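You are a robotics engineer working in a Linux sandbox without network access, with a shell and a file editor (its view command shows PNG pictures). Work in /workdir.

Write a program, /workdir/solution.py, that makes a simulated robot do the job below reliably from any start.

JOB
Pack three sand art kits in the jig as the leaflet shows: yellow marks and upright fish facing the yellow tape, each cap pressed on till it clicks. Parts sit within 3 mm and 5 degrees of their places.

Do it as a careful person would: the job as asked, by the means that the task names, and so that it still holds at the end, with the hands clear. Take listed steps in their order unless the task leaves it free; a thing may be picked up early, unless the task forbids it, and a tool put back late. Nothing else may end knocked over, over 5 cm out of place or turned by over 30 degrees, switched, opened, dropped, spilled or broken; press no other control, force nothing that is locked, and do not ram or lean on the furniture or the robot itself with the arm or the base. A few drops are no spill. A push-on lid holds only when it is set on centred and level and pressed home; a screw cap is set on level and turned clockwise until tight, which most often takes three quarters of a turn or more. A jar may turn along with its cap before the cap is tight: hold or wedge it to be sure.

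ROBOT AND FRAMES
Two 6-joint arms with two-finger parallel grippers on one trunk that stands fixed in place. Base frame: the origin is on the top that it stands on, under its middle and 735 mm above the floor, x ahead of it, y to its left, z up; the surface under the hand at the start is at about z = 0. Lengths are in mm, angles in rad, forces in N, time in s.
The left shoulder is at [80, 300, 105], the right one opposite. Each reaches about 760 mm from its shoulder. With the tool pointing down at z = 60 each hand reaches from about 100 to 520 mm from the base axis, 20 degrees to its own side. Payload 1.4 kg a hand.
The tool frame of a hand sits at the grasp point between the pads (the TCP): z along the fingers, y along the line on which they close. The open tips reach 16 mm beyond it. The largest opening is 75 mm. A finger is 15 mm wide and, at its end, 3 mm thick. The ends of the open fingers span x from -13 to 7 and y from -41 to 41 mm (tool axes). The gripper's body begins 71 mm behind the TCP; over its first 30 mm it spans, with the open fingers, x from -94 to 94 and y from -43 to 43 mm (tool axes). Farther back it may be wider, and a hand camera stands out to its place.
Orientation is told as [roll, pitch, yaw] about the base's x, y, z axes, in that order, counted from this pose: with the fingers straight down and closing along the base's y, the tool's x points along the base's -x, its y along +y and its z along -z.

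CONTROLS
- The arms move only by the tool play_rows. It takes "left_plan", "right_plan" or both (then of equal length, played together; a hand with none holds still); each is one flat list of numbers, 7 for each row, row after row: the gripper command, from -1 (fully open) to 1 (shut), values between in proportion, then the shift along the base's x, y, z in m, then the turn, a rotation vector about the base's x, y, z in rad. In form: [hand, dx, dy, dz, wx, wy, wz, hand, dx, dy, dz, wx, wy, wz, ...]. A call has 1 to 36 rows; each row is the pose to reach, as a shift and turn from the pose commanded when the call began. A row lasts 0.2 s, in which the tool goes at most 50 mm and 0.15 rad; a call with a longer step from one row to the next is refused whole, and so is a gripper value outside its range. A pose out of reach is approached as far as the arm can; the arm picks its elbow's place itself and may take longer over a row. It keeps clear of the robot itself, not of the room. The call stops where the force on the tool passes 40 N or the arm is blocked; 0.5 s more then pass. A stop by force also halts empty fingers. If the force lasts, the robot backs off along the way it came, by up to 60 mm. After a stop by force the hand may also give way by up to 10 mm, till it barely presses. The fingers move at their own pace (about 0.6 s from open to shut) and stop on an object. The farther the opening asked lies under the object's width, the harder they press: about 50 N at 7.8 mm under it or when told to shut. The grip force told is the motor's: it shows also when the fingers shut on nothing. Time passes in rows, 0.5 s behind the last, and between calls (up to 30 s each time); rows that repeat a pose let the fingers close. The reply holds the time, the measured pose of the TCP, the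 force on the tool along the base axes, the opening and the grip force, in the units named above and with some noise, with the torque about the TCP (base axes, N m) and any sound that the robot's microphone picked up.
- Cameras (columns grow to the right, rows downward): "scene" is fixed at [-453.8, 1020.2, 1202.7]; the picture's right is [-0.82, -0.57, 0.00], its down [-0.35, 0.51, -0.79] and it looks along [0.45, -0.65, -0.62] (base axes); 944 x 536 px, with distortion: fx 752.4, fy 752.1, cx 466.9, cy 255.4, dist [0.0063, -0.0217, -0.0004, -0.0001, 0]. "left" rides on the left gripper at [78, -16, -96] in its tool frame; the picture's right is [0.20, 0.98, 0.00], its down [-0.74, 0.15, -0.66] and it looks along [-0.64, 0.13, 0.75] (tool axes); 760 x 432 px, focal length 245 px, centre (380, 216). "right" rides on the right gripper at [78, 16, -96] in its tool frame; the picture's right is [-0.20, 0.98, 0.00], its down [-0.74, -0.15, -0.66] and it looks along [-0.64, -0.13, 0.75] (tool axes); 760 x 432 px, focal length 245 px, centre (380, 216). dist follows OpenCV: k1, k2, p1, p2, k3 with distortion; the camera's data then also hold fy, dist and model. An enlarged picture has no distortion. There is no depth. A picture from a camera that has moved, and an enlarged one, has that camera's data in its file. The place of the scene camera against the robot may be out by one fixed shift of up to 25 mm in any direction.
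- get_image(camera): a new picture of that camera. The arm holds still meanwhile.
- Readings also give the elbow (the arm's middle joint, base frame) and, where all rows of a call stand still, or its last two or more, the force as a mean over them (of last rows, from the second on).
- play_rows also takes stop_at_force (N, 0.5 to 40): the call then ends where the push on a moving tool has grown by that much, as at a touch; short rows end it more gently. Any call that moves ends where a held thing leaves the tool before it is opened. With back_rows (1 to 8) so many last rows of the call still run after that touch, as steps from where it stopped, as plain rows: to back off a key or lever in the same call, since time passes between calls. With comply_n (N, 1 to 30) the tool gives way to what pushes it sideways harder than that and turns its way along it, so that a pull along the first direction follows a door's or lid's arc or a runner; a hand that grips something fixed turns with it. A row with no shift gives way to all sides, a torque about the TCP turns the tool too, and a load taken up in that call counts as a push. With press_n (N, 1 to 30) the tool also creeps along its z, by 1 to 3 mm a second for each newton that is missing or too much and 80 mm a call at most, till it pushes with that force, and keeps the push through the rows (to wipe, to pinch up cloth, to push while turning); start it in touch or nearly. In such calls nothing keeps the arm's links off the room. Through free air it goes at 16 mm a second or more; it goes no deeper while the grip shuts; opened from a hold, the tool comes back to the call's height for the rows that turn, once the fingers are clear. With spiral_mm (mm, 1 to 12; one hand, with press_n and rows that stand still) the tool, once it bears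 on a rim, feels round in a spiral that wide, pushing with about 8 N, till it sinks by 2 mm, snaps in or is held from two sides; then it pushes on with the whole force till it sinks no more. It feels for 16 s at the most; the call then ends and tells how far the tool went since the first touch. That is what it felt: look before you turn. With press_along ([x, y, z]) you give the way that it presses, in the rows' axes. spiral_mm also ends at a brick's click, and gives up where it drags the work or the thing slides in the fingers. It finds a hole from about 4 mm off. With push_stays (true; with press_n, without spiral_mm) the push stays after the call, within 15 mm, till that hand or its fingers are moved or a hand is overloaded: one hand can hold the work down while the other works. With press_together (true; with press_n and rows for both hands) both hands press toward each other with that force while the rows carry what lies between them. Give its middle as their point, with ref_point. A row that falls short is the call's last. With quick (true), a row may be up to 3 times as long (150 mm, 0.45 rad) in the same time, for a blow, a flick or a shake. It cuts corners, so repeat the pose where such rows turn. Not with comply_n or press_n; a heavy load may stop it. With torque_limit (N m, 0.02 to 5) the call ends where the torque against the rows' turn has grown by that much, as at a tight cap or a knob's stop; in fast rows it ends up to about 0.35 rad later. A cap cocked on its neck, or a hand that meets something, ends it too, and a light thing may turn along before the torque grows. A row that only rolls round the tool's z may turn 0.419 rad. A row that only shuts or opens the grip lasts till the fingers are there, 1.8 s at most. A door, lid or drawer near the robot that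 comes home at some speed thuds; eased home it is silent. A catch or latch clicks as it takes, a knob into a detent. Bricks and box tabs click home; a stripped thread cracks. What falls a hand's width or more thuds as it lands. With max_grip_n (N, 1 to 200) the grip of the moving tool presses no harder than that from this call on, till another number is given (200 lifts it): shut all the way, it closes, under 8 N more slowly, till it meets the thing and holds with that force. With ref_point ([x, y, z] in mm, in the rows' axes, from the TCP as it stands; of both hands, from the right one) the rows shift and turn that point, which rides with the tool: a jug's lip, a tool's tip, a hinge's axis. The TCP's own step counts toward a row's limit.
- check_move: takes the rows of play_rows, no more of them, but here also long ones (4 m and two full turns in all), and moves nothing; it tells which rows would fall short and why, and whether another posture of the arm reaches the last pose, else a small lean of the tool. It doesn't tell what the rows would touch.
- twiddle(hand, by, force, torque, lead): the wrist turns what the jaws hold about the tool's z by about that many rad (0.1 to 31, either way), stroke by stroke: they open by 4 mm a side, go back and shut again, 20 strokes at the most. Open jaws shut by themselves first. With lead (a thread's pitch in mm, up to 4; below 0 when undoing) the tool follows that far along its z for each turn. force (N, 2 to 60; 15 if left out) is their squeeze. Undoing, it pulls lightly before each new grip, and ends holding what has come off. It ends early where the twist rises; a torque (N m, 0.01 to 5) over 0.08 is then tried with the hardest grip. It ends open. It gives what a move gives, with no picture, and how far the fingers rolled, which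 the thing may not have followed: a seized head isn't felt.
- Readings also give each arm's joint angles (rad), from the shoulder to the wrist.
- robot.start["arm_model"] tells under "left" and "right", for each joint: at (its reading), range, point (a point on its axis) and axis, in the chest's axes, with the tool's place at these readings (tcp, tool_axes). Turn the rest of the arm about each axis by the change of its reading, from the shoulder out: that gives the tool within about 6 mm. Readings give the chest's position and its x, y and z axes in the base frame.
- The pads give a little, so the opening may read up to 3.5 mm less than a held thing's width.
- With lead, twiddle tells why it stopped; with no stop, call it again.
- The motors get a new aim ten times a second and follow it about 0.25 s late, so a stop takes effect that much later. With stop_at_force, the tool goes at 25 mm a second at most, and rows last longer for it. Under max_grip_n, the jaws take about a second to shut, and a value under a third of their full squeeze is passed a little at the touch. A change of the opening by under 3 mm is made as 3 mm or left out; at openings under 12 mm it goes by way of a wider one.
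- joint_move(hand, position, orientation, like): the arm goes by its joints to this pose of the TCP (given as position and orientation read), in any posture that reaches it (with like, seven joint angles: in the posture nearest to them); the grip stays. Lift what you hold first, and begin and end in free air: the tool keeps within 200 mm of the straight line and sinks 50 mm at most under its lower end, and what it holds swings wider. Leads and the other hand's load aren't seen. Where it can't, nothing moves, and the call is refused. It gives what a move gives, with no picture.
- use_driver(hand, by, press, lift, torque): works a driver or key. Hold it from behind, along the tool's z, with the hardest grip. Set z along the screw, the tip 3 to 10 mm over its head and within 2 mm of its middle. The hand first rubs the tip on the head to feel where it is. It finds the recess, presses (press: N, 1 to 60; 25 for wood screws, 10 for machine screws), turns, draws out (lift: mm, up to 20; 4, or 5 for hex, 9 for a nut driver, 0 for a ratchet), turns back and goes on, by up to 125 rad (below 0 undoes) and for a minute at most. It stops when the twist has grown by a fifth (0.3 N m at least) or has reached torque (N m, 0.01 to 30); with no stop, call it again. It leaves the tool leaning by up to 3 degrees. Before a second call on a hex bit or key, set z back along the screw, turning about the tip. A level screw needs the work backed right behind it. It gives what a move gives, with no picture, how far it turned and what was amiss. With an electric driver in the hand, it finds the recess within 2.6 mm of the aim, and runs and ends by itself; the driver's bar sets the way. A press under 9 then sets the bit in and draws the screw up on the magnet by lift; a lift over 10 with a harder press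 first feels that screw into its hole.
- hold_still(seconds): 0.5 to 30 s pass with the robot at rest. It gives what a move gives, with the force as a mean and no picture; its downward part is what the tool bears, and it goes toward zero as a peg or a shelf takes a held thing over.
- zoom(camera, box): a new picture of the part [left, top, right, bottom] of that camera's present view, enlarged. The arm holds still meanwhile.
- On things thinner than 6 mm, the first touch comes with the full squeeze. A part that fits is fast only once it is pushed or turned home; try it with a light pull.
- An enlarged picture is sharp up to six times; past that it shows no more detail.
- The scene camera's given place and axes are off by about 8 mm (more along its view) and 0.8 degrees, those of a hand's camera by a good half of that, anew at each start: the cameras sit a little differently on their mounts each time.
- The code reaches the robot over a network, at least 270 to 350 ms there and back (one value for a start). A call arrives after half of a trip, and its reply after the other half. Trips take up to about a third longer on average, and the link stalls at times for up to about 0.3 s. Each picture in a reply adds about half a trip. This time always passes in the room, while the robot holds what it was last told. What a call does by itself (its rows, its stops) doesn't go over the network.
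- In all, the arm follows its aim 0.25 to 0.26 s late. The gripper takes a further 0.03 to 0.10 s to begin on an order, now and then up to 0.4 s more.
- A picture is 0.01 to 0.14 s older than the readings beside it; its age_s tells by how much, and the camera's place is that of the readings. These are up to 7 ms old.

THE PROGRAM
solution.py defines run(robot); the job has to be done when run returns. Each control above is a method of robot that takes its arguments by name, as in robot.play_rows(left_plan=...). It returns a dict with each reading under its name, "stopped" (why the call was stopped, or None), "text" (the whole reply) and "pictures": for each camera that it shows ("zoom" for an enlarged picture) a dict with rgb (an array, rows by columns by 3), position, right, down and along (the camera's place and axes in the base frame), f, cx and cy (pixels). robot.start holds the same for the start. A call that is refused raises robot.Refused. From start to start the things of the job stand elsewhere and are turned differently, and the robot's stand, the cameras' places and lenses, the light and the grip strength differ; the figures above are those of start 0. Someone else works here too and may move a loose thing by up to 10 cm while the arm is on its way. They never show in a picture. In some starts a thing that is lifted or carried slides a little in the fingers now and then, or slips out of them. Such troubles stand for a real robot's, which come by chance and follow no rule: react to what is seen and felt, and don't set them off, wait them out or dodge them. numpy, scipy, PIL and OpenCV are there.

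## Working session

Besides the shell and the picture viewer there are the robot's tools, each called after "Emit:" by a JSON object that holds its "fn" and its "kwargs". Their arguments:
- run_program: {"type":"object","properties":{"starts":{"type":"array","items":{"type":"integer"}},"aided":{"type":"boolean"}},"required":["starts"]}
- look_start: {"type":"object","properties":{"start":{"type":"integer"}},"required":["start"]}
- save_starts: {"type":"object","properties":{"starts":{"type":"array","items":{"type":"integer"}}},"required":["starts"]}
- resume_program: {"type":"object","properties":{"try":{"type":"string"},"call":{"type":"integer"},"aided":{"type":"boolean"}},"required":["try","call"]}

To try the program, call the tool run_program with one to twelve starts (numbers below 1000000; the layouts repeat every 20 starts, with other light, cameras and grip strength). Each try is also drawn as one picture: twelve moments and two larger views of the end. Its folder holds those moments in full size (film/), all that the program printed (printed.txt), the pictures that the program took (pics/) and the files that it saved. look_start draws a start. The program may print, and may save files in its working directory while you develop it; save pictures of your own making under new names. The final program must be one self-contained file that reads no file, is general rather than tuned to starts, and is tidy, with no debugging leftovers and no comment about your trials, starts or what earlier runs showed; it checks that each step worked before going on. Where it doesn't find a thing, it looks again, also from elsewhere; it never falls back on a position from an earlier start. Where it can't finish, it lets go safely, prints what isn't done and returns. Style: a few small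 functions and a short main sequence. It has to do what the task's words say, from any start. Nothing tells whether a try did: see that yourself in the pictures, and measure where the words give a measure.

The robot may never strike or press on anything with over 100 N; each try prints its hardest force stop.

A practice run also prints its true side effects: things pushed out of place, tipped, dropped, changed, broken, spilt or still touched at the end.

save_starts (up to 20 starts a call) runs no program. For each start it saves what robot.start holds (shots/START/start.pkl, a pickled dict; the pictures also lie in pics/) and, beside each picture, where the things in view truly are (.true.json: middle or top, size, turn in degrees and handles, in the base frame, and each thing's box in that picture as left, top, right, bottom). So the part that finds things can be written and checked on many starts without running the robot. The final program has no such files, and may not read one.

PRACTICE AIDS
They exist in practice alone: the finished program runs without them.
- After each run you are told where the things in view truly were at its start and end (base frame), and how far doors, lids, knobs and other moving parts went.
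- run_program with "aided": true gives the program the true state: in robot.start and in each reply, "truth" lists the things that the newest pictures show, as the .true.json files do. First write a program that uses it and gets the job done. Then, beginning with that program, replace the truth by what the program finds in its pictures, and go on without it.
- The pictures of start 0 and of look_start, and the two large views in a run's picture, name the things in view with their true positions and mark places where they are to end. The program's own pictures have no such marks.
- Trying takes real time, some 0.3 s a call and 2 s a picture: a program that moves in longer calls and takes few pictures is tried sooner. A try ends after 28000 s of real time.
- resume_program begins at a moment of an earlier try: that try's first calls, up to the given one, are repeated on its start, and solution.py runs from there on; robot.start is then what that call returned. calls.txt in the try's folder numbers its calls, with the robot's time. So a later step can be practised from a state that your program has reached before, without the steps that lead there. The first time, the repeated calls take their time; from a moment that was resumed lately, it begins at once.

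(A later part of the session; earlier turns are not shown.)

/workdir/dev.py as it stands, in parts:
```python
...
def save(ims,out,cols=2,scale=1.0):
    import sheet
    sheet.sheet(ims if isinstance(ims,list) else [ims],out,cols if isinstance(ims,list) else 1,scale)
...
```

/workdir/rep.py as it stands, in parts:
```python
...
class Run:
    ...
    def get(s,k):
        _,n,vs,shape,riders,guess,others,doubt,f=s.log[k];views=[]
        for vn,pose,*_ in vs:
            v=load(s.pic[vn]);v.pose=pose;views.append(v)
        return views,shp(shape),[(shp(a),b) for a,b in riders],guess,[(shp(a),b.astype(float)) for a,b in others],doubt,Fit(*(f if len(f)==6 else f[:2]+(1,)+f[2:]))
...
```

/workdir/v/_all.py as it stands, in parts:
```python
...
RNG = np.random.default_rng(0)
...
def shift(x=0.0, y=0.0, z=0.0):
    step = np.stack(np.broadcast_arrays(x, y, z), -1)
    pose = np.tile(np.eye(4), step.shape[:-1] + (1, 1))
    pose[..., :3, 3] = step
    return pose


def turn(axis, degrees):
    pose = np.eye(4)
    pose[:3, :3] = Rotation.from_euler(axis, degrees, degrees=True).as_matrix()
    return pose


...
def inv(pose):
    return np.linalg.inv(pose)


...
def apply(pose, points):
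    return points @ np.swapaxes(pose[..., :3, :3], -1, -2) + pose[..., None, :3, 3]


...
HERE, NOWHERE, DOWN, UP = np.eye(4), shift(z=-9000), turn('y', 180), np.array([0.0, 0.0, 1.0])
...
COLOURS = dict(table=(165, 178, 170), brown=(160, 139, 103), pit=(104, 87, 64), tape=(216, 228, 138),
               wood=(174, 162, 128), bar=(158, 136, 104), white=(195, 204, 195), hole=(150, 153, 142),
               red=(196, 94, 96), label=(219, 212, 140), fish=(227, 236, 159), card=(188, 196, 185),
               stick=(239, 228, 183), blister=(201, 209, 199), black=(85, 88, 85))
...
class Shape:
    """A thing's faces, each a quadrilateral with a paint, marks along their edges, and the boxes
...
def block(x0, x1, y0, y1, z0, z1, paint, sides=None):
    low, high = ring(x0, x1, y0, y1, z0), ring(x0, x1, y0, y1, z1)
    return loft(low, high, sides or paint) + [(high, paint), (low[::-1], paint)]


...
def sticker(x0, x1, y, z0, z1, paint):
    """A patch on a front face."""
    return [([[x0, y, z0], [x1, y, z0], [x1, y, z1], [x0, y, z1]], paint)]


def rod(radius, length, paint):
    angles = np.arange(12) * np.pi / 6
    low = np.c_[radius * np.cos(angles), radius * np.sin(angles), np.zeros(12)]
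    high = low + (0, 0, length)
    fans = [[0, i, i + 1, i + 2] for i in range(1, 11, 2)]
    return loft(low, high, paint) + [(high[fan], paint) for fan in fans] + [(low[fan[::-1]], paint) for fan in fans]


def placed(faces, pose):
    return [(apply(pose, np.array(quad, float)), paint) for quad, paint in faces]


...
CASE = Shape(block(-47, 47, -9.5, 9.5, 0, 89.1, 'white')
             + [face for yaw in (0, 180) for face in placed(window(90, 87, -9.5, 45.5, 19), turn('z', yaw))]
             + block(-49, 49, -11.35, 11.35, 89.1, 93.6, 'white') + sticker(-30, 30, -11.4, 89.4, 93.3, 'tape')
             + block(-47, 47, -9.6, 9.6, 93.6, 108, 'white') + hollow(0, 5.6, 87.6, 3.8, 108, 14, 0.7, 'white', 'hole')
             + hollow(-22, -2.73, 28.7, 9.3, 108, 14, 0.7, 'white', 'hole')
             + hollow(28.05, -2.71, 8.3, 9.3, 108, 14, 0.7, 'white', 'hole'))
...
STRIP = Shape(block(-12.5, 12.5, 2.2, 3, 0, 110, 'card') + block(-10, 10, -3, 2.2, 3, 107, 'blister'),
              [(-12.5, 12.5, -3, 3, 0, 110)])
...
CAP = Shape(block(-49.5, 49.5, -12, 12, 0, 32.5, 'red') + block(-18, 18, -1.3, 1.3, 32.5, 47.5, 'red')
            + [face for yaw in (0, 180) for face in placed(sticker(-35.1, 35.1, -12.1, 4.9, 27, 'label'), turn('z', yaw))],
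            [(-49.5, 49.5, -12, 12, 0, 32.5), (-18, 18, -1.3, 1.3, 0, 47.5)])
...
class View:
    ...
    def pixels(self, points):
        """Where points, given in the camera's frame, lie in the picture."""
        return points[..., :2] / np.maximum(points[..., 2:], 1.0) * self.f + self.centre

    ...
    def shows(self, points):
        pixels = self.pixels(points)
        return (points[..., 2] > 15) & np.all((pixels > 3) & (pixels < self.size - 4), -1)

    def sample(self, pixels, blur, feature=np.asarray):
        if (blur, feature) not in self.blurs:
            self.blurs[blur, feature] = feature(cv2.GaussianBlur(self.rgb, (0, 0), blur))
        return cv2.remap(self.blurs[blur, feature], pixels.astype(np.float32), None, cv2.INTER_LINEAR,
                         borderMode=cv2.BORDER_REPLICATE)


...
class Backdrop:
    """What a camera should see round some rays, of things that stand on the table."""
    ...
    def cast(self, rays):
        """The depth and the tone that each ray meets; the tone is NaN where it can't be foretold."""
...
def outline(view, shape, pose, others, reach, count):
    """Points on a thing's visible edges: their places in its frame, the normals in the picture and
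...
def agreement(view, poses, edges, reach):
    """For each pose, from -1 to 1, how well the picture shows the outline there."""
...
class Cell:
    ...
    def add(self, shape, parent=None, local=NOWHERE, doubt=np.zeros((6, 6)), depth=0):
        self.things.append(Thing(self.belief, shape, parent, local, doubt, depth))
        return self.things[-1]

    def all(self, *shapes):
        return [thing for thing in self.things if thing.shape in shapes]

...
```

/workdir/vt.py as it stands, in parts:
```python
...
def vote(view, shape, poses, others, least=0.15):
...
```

```bash
cd /workdir && export OMP_NUM_THREADS=1 OPENBLAS_NUM_THREADS=1 && cat ho.py rep.py ed.py build.sh mockall.sh; python ho.py 021_start35 021_start48 021_start47 | cut -c1-200 | head -70
```

```text
import glob,re,sys
for d in sorted(sum([glob.glob(f'/workdir/runs/{a}*') for a in sys.argv[1:]],[])):
    if not glob.glob(d+'/log.txt'): continue
    st=0;out=[]
    for l in open(d+'/log.txt'):
        if l.startswith('>> hand_over'): st=1;cur=''
        elif l.startswith('>> take ') and st==1: st=2;cur+=' '+l.split()[3]+l.split()[-1]+':'
        elif st and l.startswith('    fit'):
            w=l.split();m=re.search(r'step \[(.*?)\]',l);s=[float(x) for x in m.group(1).split()]
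            if st==2 and w[1] not in('JIG','RACK','TRAY'): cur+=f' {w[1][0]}{w[3][1:]}/{sum(x*x for x in s[:3])**.5:.0f}'
        elif st==2 and 'max_grip_n' in l and "200}" not in l: out.append(cur);st=0
        elif l.startswith('!! SET'): st=0
    print(d[14:],' |'.join(out))
"""replay of logged fits: python rep.py RUN idx idx ... -> v/a.png"""
from dev import *
import sys
def shp(r): return globals().get(r,LINK) if isinstance(r,str) else fingers(r)
class Run:
    def __init__(s,name):
        s.dir=glob.glob(f'/workdir/runs/{name}*')[0] if not os.path.isdir(name) else name;s.log=pickle.load(open(s.dir+'/log.pkl','rb'))
        calls=[int(l.split()[0][1:]) for l in open(s.dir+'/log.txt') if l.startswith('#') and l.split()[1] in('get_image','zoom')]
        files=sorted([f for f in glob.glob(s.dir+'/pics/*.png') if not os.path.basename(f).startswith('000')],key=lambda f:int(os.path.basename(f).split('_')[0]))
        s.pic=dict(zip(calls,files))
    def get(s,k):
        _,n,vs,shape,riders,guess,others,doubt,f=s.log[k];views=[]
        for vn,pose,*_ in vs:
            v=load(s.pic[vn]);v.pose=pose;views.append(v)
        return views,shp(shape),[(shp(a),b) for a,b in riders],guess,[(shp(a),b.astype(float)) for a,b in others],doubt,Fit(*(f if len(f)==6 else f[:2]+(1,)+f[2:]))
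    def show(s,k,guess=False,pose=None,z=1):
        views,shape,riders,g,others,doubt,f=s.get(k);W=shape.carrying(riders)
        im=draw(views[0],[(W,f.pose if pose is None else pose)],others,k=z)
        if guess:
            m=outline(views[0],W,g,others,1,300)[0]
            for p in (views[0].pixels(apply(inv(views[0].pose)@g,m))+.5)*z-.5: cv2.circle(im,tuple((p*16).astype(int)),10,(255,0,255),-1,cv2.LINE_AA,4)
        cv2.putText(im,f'{k} #{s.log[k][1]} {s.log[k][3]} {f.merit:.2f}',(5,20),0,.6,(255,0,0),2);return im
if __name__=='__main__':
    r=Run(sys.argv[1]);ks=[a for a in sys.argv[2:]]
    ims=[r.show(int(k.rstrip('g')),k.endswith('g')) for k in ks]
    save(ims,'v/a.png',min(len(ims),2 if len(ims)<=4 else 3),1.0 if len(ims)<=4 else .85)
def sub(f,a,b,n=1):
    s=open('/workdir/src/'+f).read();assert s.count(a)>=1,(f,a);open('/workdir/src/'+f,'w').write(s.replace(a,b) if n==0 else s.replace(a,b,n))
#!/bin/bash
cd /workdir; if [ "$1" = final ]; then cat src/[a-z]_*.py > solution.py; else cat src/[a-z]_*.py devtail.py > solution.py; fi; python -m py_compile solution.py && wc -l solution.py
export OMP_NUM_THREADS=1 OPENBLAS_NUM_THREADS=1; cd /workdir; (python mock.py 0 1 2 3 4 5 6 7 8 9 > v/mock1.txt 2>&1 & python mock.py 10 11 12 13 14 15 16 17 18 19 > v/mock2.txt 2>&1; wait); cat v/mock1.txt v/mock2.txt | grep -v "^  File\|^    \|^cpu\|^Setback" | sed 's/Traceback.*/TB/' | paste -sd' ' | sed 's/ \([0-9]*:\)/\n\1/g; s/  */ /g' | cut -c1-200
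021_start35  case128: f.77/3 C.64/2 C.67/2 C.71/1 | case31: f.42/3 C.78/3 C.63/1 C.58/1 | case128: f.68/4 C.76/2 C.74/1 C.78/1 | case31: f.46/1 C.74/3 C.66/2 C.66/1 | case128: f.66/5 C.77/2 C.77/1 C.7
021_start47  cap110: f.78/1 C.84/1 C.82/2 C.81/2
021_start48  cap45: f.81/1 C.84/3 C.83/1 C.78/0 | cap167: f.76/4 C.96/3 C.96/1 C.93/2 | cap131: f.41/7 C.79/4 C.81/5 C.76/7
```

```bash
cd /workdir && export OMP_NUM_THREADS=1 OPENBLAS_NUM_THREADS=1 && python ho.py 019 020 021 | tr '|' '\n' | sed 's/^[0-9]*_start[0-9]* *//' | awk 'NF>2' > v/ho.txt; wc -l v/ho.txt; grep -c case v/ho.txt; grep -v "case\|cap" v/ho.txt | cut -c1-70 | paste - - | head -40; echo; grep "case\|cap" v/ho.txt | awk '{split($2,a,"[./]"); if (a[2]<50 || a[3]>=6) print}' | cut -c1-70 | paste - - | head -30
```

```text
100 v/ho.txt
28
strip312: f.29/2 S.63/4 S.48/1 S.53/0 	 strip112: f.58/1 S.69/2 S.69/1 S.69/1 
board334: f.77/3 B.80/1 B.78/1 B.71/1 	 board234: f.77/2 B.79/1 B.80/1 B.90/2 
 strip312: f.30/7 S.27/1 S.49/1 S.68/1 	 strip110: f.76/1 S.76/2 S.77/2 S.77/2 
 strip312: f.25/1 S.17/1 S.12/1 S.07/2 	 strip111: f.58/0 S.67/2 S.71/2 S.79/1 
board334: f.74/2 B.84/1 B.83/2 B.85/1 	 board67: f.23/3 B.50/5 B.63/1 B.74/1 
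 strip312: f.60/1 S.71/2 S.67/0 S.65/1 	 strip21: f.70/3 S.72/2 S.76/2 S.77/2 
board334: f.74/2 B.80/1 B.82/1 B.78/1 	 board233: f.75/1 B.86/1 B.84/1 B.88/1 
strip312: f.32/1 S.26/3 S.57/4 S.46/1 	 strip112: f.63/1 S.71/3 S.68/1 S.64/0 
board334: f.67/2 B.72/1 B.71/1 B.63/1 	 board234: f.78/4 B.87/1 B.78/2 B.88/1 
 strip312: f.30/7 S.23/2 S.45/2 S.59/2 	 strip110: f.55/0 S.69/3 S.70/1 S.73/1 
 strip312: f.18/2 S.02/2 S.08/5 S.26/3 	 strip111: f.67/1 S.71/2 S.67/2 S.73/1 

 case92: f.26/2 C.38/5 C.34/1 C.35/1 	 case19: f.41/0 C.39/3 C.38/2 C.28/1 
 case80: f.27/2 C.37/3 C.33/2 C.23/1 	 case106: f.21/2 C.36/5 C.26/2 C.29/2 
 case91: f.30/1 C.21/4 C.32/1 C.28/1 	 case5: f.33/1 C.30/2 C.32/1 C.29/1
 case95: f.49/2 C.79/2 C.83/1 C.79/0 	 cap7: f.40/0 C.91/3 C.88/2 C.90/0
 cap71: f.27/1 C.93/6 C.92/2 C.87/2	 cap3: f.38/0 C.94/5 C.82/1 C.85/3
 case31: f.42/3 C.78/3 C.63/1 C.58/1 	 case31: f.46/1 C.74/3 C.66/2 C.66/1 
 cap32: f.67/8 C.18/1 C.09/2 C.16/2 	 cap131: f.41/7 C.79/4 C.81/5 C.76/7
```

```bash
cd /workdir && export OMP_NUM_THREADS=1 OPENBLAS_NUM_THREADS=1 && cat > pres.py <<'E'
from vt import *
SEAT={'STRIP':shift(-22,-2.73,2),'STICK':shift(28.05,-2.71,2)}
rows=[]
for name in sys.argv[1:]:
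    r=Run(name);done=set()
    for k,l in enumerate(r.log):
        if l[0]=='fit' and l[3]=='CASE' and l[-1][0]>0.4 and l[1] not in done:
            rid=[a for a,_ in l[4]]
            if 'BOARD' not in rid: continue
            done.add(l[1])
            cam=(inv(l[-1][3])@l[2][0][1])[:3,3]-(0,0,70);far=np.linalg.norm(cam)
            if -cam[1]/far<0.3 or far>450 or l[2][0][3]<300: continue
            v,s,riders,g,o,d,f=r.get(k)
            for part in SEAT:
                P=globals()[part]
                others=o+[(CASE,f.pose)]+[(a,f.pose@b) for a,b in riders if a is not P]
                pose=f.pose@SEAT[part]
                vv=[vote(v[0],P,np.array([pose,NOWHERE]),others,x) for x in (.08,.15)]
                oth=[(a,b) for a,b in others]
                e=outline(v[0],P,pose,oth,2,300);m=agreement(v[0],pose[None],e,2)[0]
                rows.append((part,part in rid,name,k,np.round(cam/far,2),round(far),vv,round(float(m),2),len(e[0])))
for row in sorted(rows,key=lambda r:r[:2]): print(*row)
E
python pres.py 021_start47 021_start30 021_start32 | cut -c1-150 | awk 'NR%2==0' | head -70
```

```text
STICK False 021_start47 894 [-0.01 -0.72  0.7 ] 351 [(-0.39, 842), (-0.52, 113)] 0.11 214
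STICK False 021_start47 985 [ 0.79 -0.38  0.49] 320 [(0.17, 1032), (-0.11, 179)] 0.1 197
STICK False 021_start47 1084 [-0.14 -0.69  0.71] 339 [(-0.11, 1045), (-0.69, 205)] 0.17 200
STICK False 021_start47 1176 [-0.19 -0.62  0.76] 342 [(0.11, 1383), (-0.71, 351)] 0.18 178
STICK False 021_start47 1268 [-0.21 -0.62  0.75] 345 [(-0.21, 3405), (-0.77, 810)] 0.13 170
STICK False 021_start47 1361 [ 0.16 -0.7   0.7 ] 344 [(-0.28, 993), (-0.63, 156)] 0.08 250
STICK False 021_start30 1136 [-0.11 -0.52  0.85] 223 [(-0.1, 4928), (-0.69, 1512)] 0.11 205
STICK False 021_start30 1230 [-0.15 -0.36  0.92] 209 [(0.04, 992), (-0.76, 413)] 0.06 108
STICK False 021_start30 1322 [-0.21 -0.38  0.9 ] 208 [(-0.24, 1015), (-0.88, 433)] 0.05 108
STICK False 021_start30 1415 [ 0.04 -0.48  0.88] 216 [(-0.52, 1125), (-0.71, 339)] 0.19 117
STICK False 021_start32 908 [-0.13 -0.68  0.72] 342 [(-0.1, 1120), (-0.66, 182)] 0.21 184
STICK False 021_start32 1001 [ 0.01 -0.65  0.76] 354 [(-0.24, 2084), (-0.71, 413)] 0.11 209
STICK False 021_start32 1174 [-0.01 -0.72  0.69] 343 [(0.42, 2421), (-0.64, 437)] 0.11 232
STICK False 021_start32 1267 [-0.17 -0.61  0.77] 334 [(-0.29, 777), (-0.57, 176)] 0.18 193
STICK False 021_start32 1362 [-0.62 -0.46  0.64] 302 [(0.14, 603), (0.08, 323)] 0.07 260
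STICK False 021_start32 1455 [ 0.01 -0.64  0.77] 354 [(0.06, 1507), (-0.76, 338)] 0.11 187
STICK True 021_start47 1703 [-0.03 -0.79  0.62] 347 [(0.74, 732), (-0.33, 73)] 0.37 167
STICK True 021_start47 1861 [ 0.17 -0.75  0.64] 347 [(0.77, 612), (0.01, 59)] 0.19 184
STICK True 021_start30 1642 [ 0.24 -0.81  0.53] 332 [(0.84, 582), (0.11, 38)] 0.42 208
STICK True 021_start30 1755 [ 0.15 -0.8   0.59] 332 [(0.86, 743), (0.22, 80)] 0.32 242
STICK True 021_start30 1863 [-0.42 -0.61  0.67] 338 [(0.66, 1149), (0.33, 106)] 0.14 170
STICK True 021_start32 1826 [-0.14 -0.67  0.73] 349 [(0.81, 734), (0.33, 87)] 0.38 149
STICK True 021_start32 2147 [-0.08 -0.83  0.55] 316 [(0.78, 535), (-0.08, 41)] 0.34 185
STRIP False 021_start47 894 [-0.01 -0.72  0.7 ] 351 [(-0.72, 1912), (-0.74, 1869)] 0.25 267
STRIP False 021_start47 985 [ 0.79 -0.38  0.49] 320 [(-0.85, 1518), (-0.82, 1443)] 0.15 123
STRIP False 021_start47 1084 [-0.14 -0.69  0.71] 339 [(-0.72, 2795), (-0.69, 2688)] 0.16 285
STRIP False 021_start30 1136 [-0.11 -0.52  0.85] 223 [(-0.98, 2407), (-0.97, 2439)] 0.09 150
STRIP False 021_start32 908 [-0.13 -0.68  0.72] 342 [(-0.77, 3152), (-0.77, 3264)] 0.23 293
STRIP False 021_start32 1001 [ 0.01 -0.65  0.76] 354 [(-0.97, 2289), (-0.97, 2358)] 0.26 232
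STRIP False 021_start32 1174 [-0.01 -0.72  0.69] 343 [(-0.93, 2549), (-0.93, 2578)] -0.1 240
STRIP True 021_start47 1176 [-0.19 -0.62  0.76] 342 [(-0.32, 3856), (-0.32, 4010)] 0.07 223
STRIP True 021_start47 1268 [-0.21 -0.62  0.75] 345 [(-0.31, 2846), (-0.3, 2803)] 0.09 186
STRIP True 021_start47 1361 [ 0.16 -0.7   0.7 ] 344 [(-0.43, 2132), (-0.44, 2103)] 0.11 300
STRIP True 021_start47 1703 [-0.03 -0.79  0.62] 347 [(-0.22, 1898), (-0.18, 1840)] 0.15 105
STRIP True 021_start47 1861 [ 0.17 -0.75  0.64] 347 [(-0.39, 1619), (-0.38, 1563)] 0.17 209
STRIP True 021_start30 1230 [-0.15 -0.36  0.92] 209 [(0.0, 0), (0.0, 0)] 0.0 0
STRIP True 021_start30 1322 [-0.21 -0.38  0.9 ] 208 [(0.0, 0), (0.0, 0)] 0.0 0
STRIP True 021_start30 1415 [ 0.04 -0.48  0.88] 216 [(0.3, 791), (0.34, 817)] 0.26 162
STRIP True 021_start30 1642 [ 0.24 -0.81  0.53] 332 [(-0.24, 1661), (-0.29, 1638)] 0.13 231
STRIP True 021_start30 1755 [ 0.15 -0.8   0.59] 332 [(-0.3, 1752), (-0.3, 1745)] -0.1 170
STRIP True 021_start30 1863 [-0.42 -0.61  0.67] 338 [(-0.62, 2981), (-0.59, 2993)] 0.1 143
STRIP True 021_start32 1267 [-0.17 -0.61  0.77] 334 [(-0.62, 1575), (-0.62, 1658)] 0.15 247
STRIP True 021_start32 1362 [-0.62 -0.46  0.64] 302 [(-0.64, 1530), (-0.65, 1504)] 0.1 176
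STRIP True 021_start32 1455 [ 0.01 -0.64  0.77] 354 [(-0.56, 3823), (-0.53, 3842)] 0.17 246
STRIP True 021_start32 1826 [-0.14 -0.67  0.73] 349 [(-0.66, 2031), (-0.72, 2022)] -0.22 140
STRIP True 021_start32 2147 [-0.08 -0.83  0.55] 316 [(-0.29, 1740), (-0.31, 1643)] 0.13 140
```

```bash
cd /workdir && export OMP_NUM_THREADS=1 OPENBLAS_NUM_THREADS=1 && cat > t1.py <<'E'
from rep import *
ims=[]
for name,ks in (('021_start47',(1084,1176,1703)),('021_start32',(1455,1826,2147))):
    r=Run(name)
    for k in ks:
        v=r.get(k)[0][0];ims.append(v.rgb.astype(np.uint8))
save(ims,'v/a.png',3,.85)
E
python t1.py
```

```text
(no output)
```

View /workdir/v/a.png

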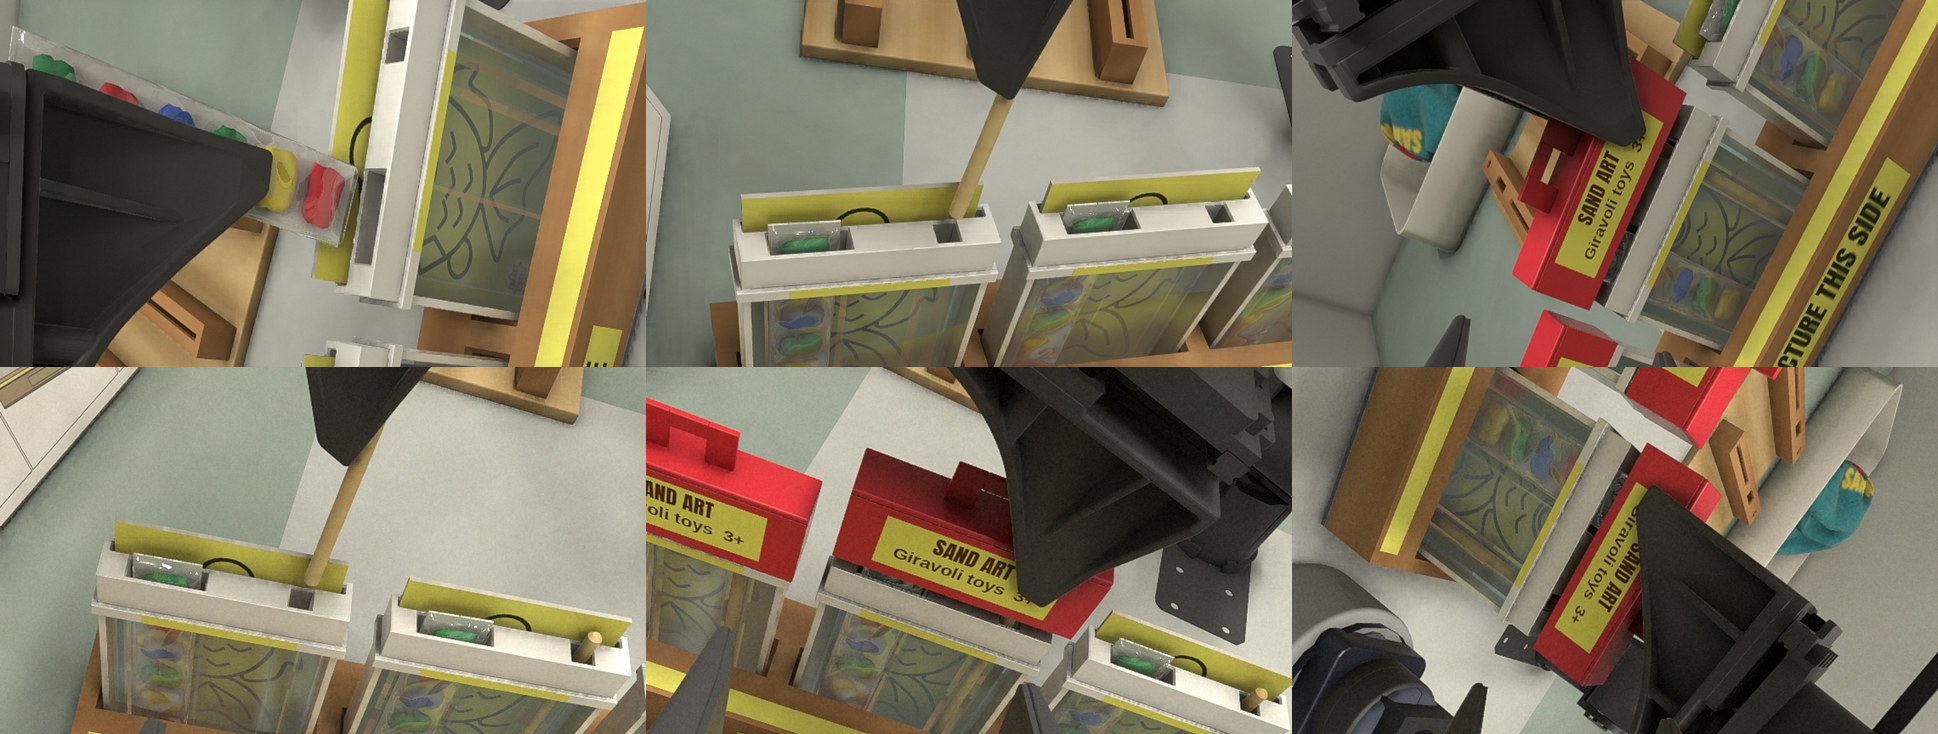

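```bash
cd /workdir && export OMP_NUM_THREADS=1 OPENBLAS_NUM_THREADS=1 && cat > pres.py <<'E'
from vt import *
COLOURS.update(tan=(205,175,115))
SEAT={'STRIP':shift(-22,-2.73,2),'STICK':shift(28.05,-2.71,2),'BOARD':shift(0,5.6,2)}
CF=Shape(CASE.faces+[face for yaw in (0,180) for face in placed(sticker(-45,45,-9.55,2,89,'clear'),turn('z',yaw))])
TAN=Shape(rod(3,112,'tan'))
rows=[]
for name in sys.argv[1:]:
    r=Run(name);done=set()
    for k,l in enumerate(r.log):
        if l[0]=='fit' and l[3]=='CASE' and l[-1][0]>0.4 and l[1] not in done:
            rid=[a for a,_ in l[4]]
            if 'BOARD' not in rid: continue
            done.add(l[1])
            cam=(inv(l[-1][3])@l[2][0][1])[:3,3]-(0,0,100);far=np.linalg.norm(cam)
            if far>450 or l[2][0][3]<300: continue
            v,s,riders,g,o,d,f=r.get(k)
            if any(a is CAP for a,_ in o if np.linalg.norm(_[:3,3]-f.pose[:3,3])<140): continue
            for part in ('STRIP','STICK'):
                P=globals()[part]
                others=o+[(CF,f.pose)]+[(a,f.pose@b) for a,b in riders if a is not P]
                pose=f.pose@SEAT[part]
                Q=Shape(block(-12.5, 12.5, 2.2, 3, 88, 110, 'card')+block(-8.4,8.4,-2,2.2,92.75,104.75,'green')) if P is STRIP else Shape(placed(rod(3,22,'tan'),shift(z=90)))
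                vv=[vote(v[0],Q,np.array([pose,NOWHERE]),others,x) for x in (.15,)]
                rows.append((part,part in rid,name,k,np.round(cam/far,2),round(far),*vv[0]))
pickle.dump(rows,open('v/pres.pkl','wb'))
for part in ('STRIP','STICK'):
  for t in (False,True):
    for lo,hi in ((-1,-.4),(-.4,-.1),(-.1,.2),(.2,1)):
        x=[r[-2] for r in rows if r[0]==part and r[1]==t and lo<r[4][1]<=hi and r[-1]>100]
        if x: print(part,t,lo,hi,len(x),np.percentile(x,[0,10,50,90,100]).round(2))
E
python pres.py 021_start47 021_start30 021_start32 021_start33 021_start34 020_start21 020_start22 019_start14 019_start15
```

```text
STRIP False -1 -0.4 32 [-0.97 -0.96 -0.95 -0.93 -0.72]
STRIP False -0.4 -0.1 4 [-0.98 -0.98 -0.98 -0.98 -0.98]
STRIP False -0.1 0.2 48 [-0.98 -0.97 -0.96 -0.95 -0.93]
STRIP False 0.2 1 2 [-0.96 -0.96 -0.96 -0.95 -0.95]
STRIP True -1 -0.4 40 [-0.97 -0.1   0.13  0.62  0.67]
STRIP True -0.4 -0.1 15 [-0.88 -0.81 -0.56 -0.37 -0.35]
STRIP True -0.1 0.2 9 [-0.91 -0.85 -0.75  0.04  0.22]
STRIP True 0.2 1 14 [-0.96 -0.94 -0.76 -0.61 -0.51]
STICK False -1 -0.4 76 [-0.95 -0.84 -0.61 -0.24  0.67]
STICK False -0.4 -0.1 18 [-0.98 -0.96 -0.59 -0.15  0.32]
STICK False -0.1 0.2 45 [-0.99 -0.98 -0.96  0.8   0.97]
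STICK False 0.2 1 39 [-0.98 -0.96 -0.9   0.25  0.81]
```

```bash
cd /workdir && export OMP_NUM_THREADS=1 OPENBLAS_NUM_THREADS=1 && cat > pres.py <<'E'
from vt import *
SEAT={'STRIP':shift(-22,-2.73,2),'STICK':shift(28.05,-2.71,2),'BOARD':shift(0,5.6,2)}
rows=[]
for name in sys.argv[1:]:
    r=Run(name);done=set()
    for k,l in enumerate(r.log):
        if l[0]=='fit' and l[3]=='CASE' and l[-1][0]>0.4 and l[1] not in done:
            done.add(l[1])
            if l[2][0][3]<300 or l[-1][3][2,3]>15 or abs(l[-1][3][2,2])<.99: continue
            v,s,riders,g,o,d,f=r.get(k);v=v[0]
            allt=o+[(CASE,f.pose)]+[(a,f.pose@b) for a,b in riders]
            for a,cp in allt:
              if a is not CASE or cp[2,3]>15 or cp[2,3]<0: continue
              cam=(inv(cp)@v.pose)[:3,3]-(0,0,108);far=np.linalg.norm(cam)
              if far>450 or cam[1]>0: continue
              for part in SEAT:
                P=globals()[part];pose=cp@SEAT[part]
                t=any(a is P and np.linalg.norm(b[:3,3]-pose[:3,3])<5 for a,b in allt)
                pts=np.c_[RNG.uniform(*P.bounds[:2].T,(300,2)),np.full(300,106.)]
                wh=np.c_[RNG.uniform((-2,-8),(18,1),(100,2)),np.full(100,108.)]
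                loc=np.vstack([apply(inv(v.pose)@pose,pts),apply(inv(v.pose)@cp,wh)])
                if not v.shows(loc).all(): continue
                rays=v.rays(v.pixels(loc));oth=[(a,b) for a,b in allt if not(a is P and np.linalg.norm(b[:3,3]-pose[:3,3])<5)]
                if (Backdrop(oth,v.pose,rays,0).cast(rays)[0]<loc[:,2]-1).any(): continue
                h=v.sample(v.pixels(loc)[None],1,tone)[0][:,1:]
                dd=np.linalg.norm(h[:300]-np.median(h[300:],0),axis=1)
                rows.append((part,t,name,k,np.round(cam/far,2),round(far),np.degrees(np.arctan2(-cam[1],cam[2])),*np.percentile(dd,[80,90]).round(2)))
pickle.dump(rows,open('v/pres.pkl','wb'))
for part in SEAT:
  for t in (False,True):
    for lo,hi in ((0,15),(15,30),(30,45),(45,60),(60,90)):
        x=np.array([r[-2:] for r in rows if r[0]==part and r[1]==t and lo<r[6]<=hi])
        if len(x): print(part,t,lo,hi,len(x),*np.percentile(x,[0,10,50,90,100],axis=0).round(2).T)
E
python pres.py 021_start47 021_start30 021_start32 021_start33 021_start34 020_start21 020_start22 019_start14 019_start15 020_start23 020_start25 019_start16 019_start17
```

```text
STRIP False 0 15 109 [0.02 0.03 0.06 0.14 0.38] [0.02 0.03 0.07 0.16 0.39]
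STRIP False 15 30 37 [0.02 0.03 0.05 0.18 0.35] [0.02 0.04 0.07 0.2  0.35]
STRIP False 30 45 83 [0.01 0.02 0.03 0.05 0.07] [0.01 0.02 0.04 0.06 0.08]
STRIP False 45 60 50 [0.01 0.01 0.02 0.03 0.05] [0.01 0.01 0.02 0.04 0.05]
STRIP False 60 90 15 [0.01 0.01 0.03 0.06 0.09] [0.01 0.01 0.04 0.06 0.09]
STRIP True 0 15 13 [0.27 0.27 0.32 0.36 0.38] [0.34 0.34 0.4  0.46 0.47]
STRIP True 15 30 12 [0.12 0.13 0.3  0.35 0.36] [0.18 0.24 0.4  0.47 0.5 ]
STRIP True 30 45 53 [0.07 0.16 0.39 0.47 0.52] [0.14 0.24 0.44 0.55 0.64]
STRIP True 45 60 38 [0.05 0.15 0.26 0.47 0.49] [0.06 0.18 0.44 0.53 0.55]
STRIP True 60 90 15 [0.15 0.16 0.2  0.46 0.49] [0.18 0.18 0.21 0.5  0.53]
STICK False 0 15 121 [0.   0.01 0.04 0.09 0.28] [0.   0.01 0.05 0.1  0.31]
STICK False 15 30 49 [0.01 0.01 0.03 0.08 0.33] [0.01 0.02 0.04 0.08 0.34]
STICK False 30 45 134 [0.01 0.01 0.03 0.05 0.07] [0.01 0.02 0.03 0.06 0.08]
STICK False 45 60 70 [0.01 0.01 0.02 0.04 0.06] [0.01 0.01 0.02 0.04 0.06]
STICK False 60 90 19 [0.01 0.01 0.03 0.05 0.07] [0.01 0.01 0.03 0.05 0.07]
STICK True 0 15 1 [0.21 0.21 0.21 0.21 0.21] [0.23 0.23 0.23 0.23 0.23]
STICK True 15 30 1 [0.28 0.28 0.28 0.28 0.28] [0.29 0.29 0.29 0.29 0.29]
STICK True 30 45 10 [0.12 0.21 0.26 0.28 0.29] [0.13 0.22 0.27 0.29 0.29]
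STICK True 45 60 27 [0.1  0.17 0.24 0.29 0.3 ] [0.11 0.18 0.25 0.3  0.3 ]
STICK True 60 90 11 [0.09 0.12 0.16 0.22 0.23] [0.12 0.12 0.17 0.24 0.35]
BOARD False 0 15 70 [0.02 0.04 0.07 0.17 0.33] [0.03 0.05 0.09 0.21 0.35]
BOARD False 15 30 33 [0.01 0.01 0.02 0.04 0.07] [0.01 0.02 0.03 0.05 0.12]
BOARD False 30 45 49 [0.01 0.01 0.02 0.03 0.06] [0.01 0.01 0.02 0.03 0.07]
BOARD False 45 60 24 [0.01 0.01 0.01 0.02 0.04] [0.01 0.01 0.02 0.03 0.04]
BOARD False 60 90 5 [0.   0.01 0.02 0.04 0.06] [0.01 0.01 0.02 0.05 0.07]
BOARD True 0 15 3 [0.12 0.13 0.15 0.29 0.33] [0.14 0.15 0.17 0.31 0.34]
BOARD True 15 30 3 [0.34 0.34 0.34 0.37 0.38] [0.34 0.34 0.35 0.38 0.39]
BOARD True 30 45 29 [0.33 0.4  0.42 0.44 0.45] [0.36 0.4  0.43 0.44 0.45]
BOARD True 45 60 16 [0.38 0.42 0.43 0.44 0.45] [0.39 0.42 0.44 0.45 0.45]
```

```bash
cd /workdir && for d in runs/019* runs/020* runs/021*; do [ -f $d/log.txt ] && echo -n "$(basename $d | cut -c10-) $(grep 'END JIG' $d/log.txt | cut -c9- | tr -s ' ' | sed 's/False//') | "; done; echo; cat mock.py | head -120
```

```text
12 [235.57 3.97 20.02] 6.7  | 13 [224.32 -42.73 20.02] 173.0  | 14 [327.73 174.5 20.02] 30.7  | 15 [ 253.06 -104.88 20.02] 35.3  | 16 [250.85 -46.19 20.02] -166.2  | 17 [249.84 -18.05 20.02] 169.7  | 18 [ 237.18 -103.6 20.02] 10.1  | 19 [254.48 -20.92 20.02] 171.6  | 20 [312.12 -95.83 20.02] 89.1  | 21 [271.26 157.47 20.02] 60.9  | 22 [291.87 57.96 20.02] -170.9  | 23 [251.39 -93.71 20.02] 142.5  | 24 [259.21 -77.15 20.02] -32.5  | 25 [271.98 179.19 20.02] -89.4  | 26 [262.19 -86.62 20.02] 167.6  | 27  | 28  | 29 [194.2 111.04 20.02] 171.9  | 30  | 31 [258.93 -78.24 20.02] 10.2  | 30 [ 261.52 -117.35 20.02] -89.6  | 32 [234.81 1.67 20.02] -173.5  | 33 [231.46 -47.49 20.02] 172.6  | 34 [326.76 177.48 20.02] -149.8  | 35 [ 254.69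 -101.64 20.02] 36.0  | 38 [ 236.58 -102.89 20.02] 10.0  | 47 [ 253.65 -101.04 20.02] -166.7  | 48 [ 242.09 -106.1 20.02] -59.1  | 
"""kinematic mock with oracle vision: checks the logic only"""
import sys,os,glob,json,pickle,time
os.makedirs('/workdir/v/mock',exist_ok=True);sys.path.insert(0,'/workdir')
from kin import layout
os.chdir('/workdir/v/mock')
def play(i):
    G={};src=''.join(open(f).read() for f in sorted(glob.glob('/workdir/src/[a-z]_*.py')))+open('/workdir/devtail.py').read().replace("'log.txt'",f"'log{i}.txt'")
    open('all.py','w').write(src);exec(compile(src,'all.py','exec'),G);globals().update({k:v for k,v in G.items() if k not in('run','time','sys')})
    L=layout(i);J=shift(*L['jig'][0]['centre'][:2])@turn('z',L['jig'][0]['yaw'])
    R=shift(L['strip'][1]['centre'][0],L['strip'][1]['centre'][1]+33)@turn('z',-90)
    c=L['case'][1];T=shift(*c['centre'][:2])@turn('z',c['yaw'])@shift(-58)
    caps=[shift(*c['centre'])@turn('z',c['yaw'])@turn('x',c['tilt'])@shift(z=-24) for c in L['cap']]
    true={id(JIG):[J],id(RACK):[R],id(TRAY):[T],id(CAP):caps}
    class Robot:
        Refused=RuntimeError
        def __init__(s):
            s.start=pickle.load(open(f'/workdir/shots/{i}/start.pkl','rb'));s.st={k:v for k,v in s.start.items() if k!='pictures'};s.worst=99;s.pics=0
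        def play_rows(s,left_plan=None,right_plan=None,**o):
            h='left' if left_plan else 'right';P=np.reshape(left_plan or right_plan,(-1,7));assert len(P)<=36
            arm=STATE['cell'].arms[h=='right'];Rs=Rotation.from_rotvec(np.vstack([[0,0,0],P[:,4:]]))
            assert (Rs[1:]*Rs[:-1].inv()).magnitude().max()<.15 and np.linalg.norm(np.diff(np.vstack([[0,0,0],P[:,1:4]]),axis=0),axis=1).max()<.05
            Ts=np.tile(arm.told,(len(P),1,1));Ts[:,:3,3]+=P[:,1:4]*1000;Ts[:,:3,:3]=Rs[1:].as_matrix()@arm.told[:3,:3]
            q,sl=inverse(arm.base,Ts);m=np.minimum(np.minimum(q-LOWER,UPPER-q).min(1),sl).min()
            if m<0: say('   MOCK limit',m);print('limit',round(m,3),end=' ')
            s.st[h+'_position']=Ts[-1,:3,3];s.st[h+'_orientation']=Rotation.from_matrix((Ts[-1]@DOWN)[:3,:3]).as_euler('xyz')
            gap=(1-P[-1,0])*37.5
            if gap<1:
                f=sys._getframe()
                while f and f.f_code.co_name!='take': f=f.f_back
                gap=f.f_locals['width']-1 if f and f.f_locals['arm'] is arm else s.st[h+'_finger_gap']
            s.st[h+'_finger_gap']=gap;s.st['time']+=.2*len(P)+.85
            return dict(s.st,heard='snap' if sys._getframe(4).f_code.co_name=='press' and sys._getframe(3).f_code.co_name=='push' else None)
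        def get_image(s,camera): s.pics+=1;return {'pictures':{camera:dict(s.start['pictures'][camera])}}
        def zoom(s,camera,box): s.pics+=1;assert min(box)>=0 and camera=='scene' or box[2]<=760 and box[3]<=432;return {'pictures':{'zoom':dict(s.start['pictures'][camera])}}
    def ofit(views,shape,riders,guess,others,doubt,tries):
        return Fit(.8,200,1,guess,np.diag([4]*3+[1e4]*3),np.zeros(6))
    def ofind(s,view,thing,rests,area,least):
        if not hasattr(thing,'mock'): thing.mock=true[id(thing.shape)].pop(0)
        thing.put(None,thing.mock,spread(HERE,1,.1));return True
    if not os.environ.get('REAL'): G['fit']=ofit;Cell.find=ofind
    r=Robot();print(i,end=': ');G['run'](r)
    t=open(f'log{i}.txt').read();print('   t=%.0f pics %d handovers %d setbacks'%(r.st['time'],r.pics,t.count('>> hand_over')),[l[11:] for l in t.split('\n') if l.startswith('!!')],'done',sum(bool(x.home) for x in STATE['cell'].things),flush=True)
for i in map(int,sys.argv[1:]): play(i)
```

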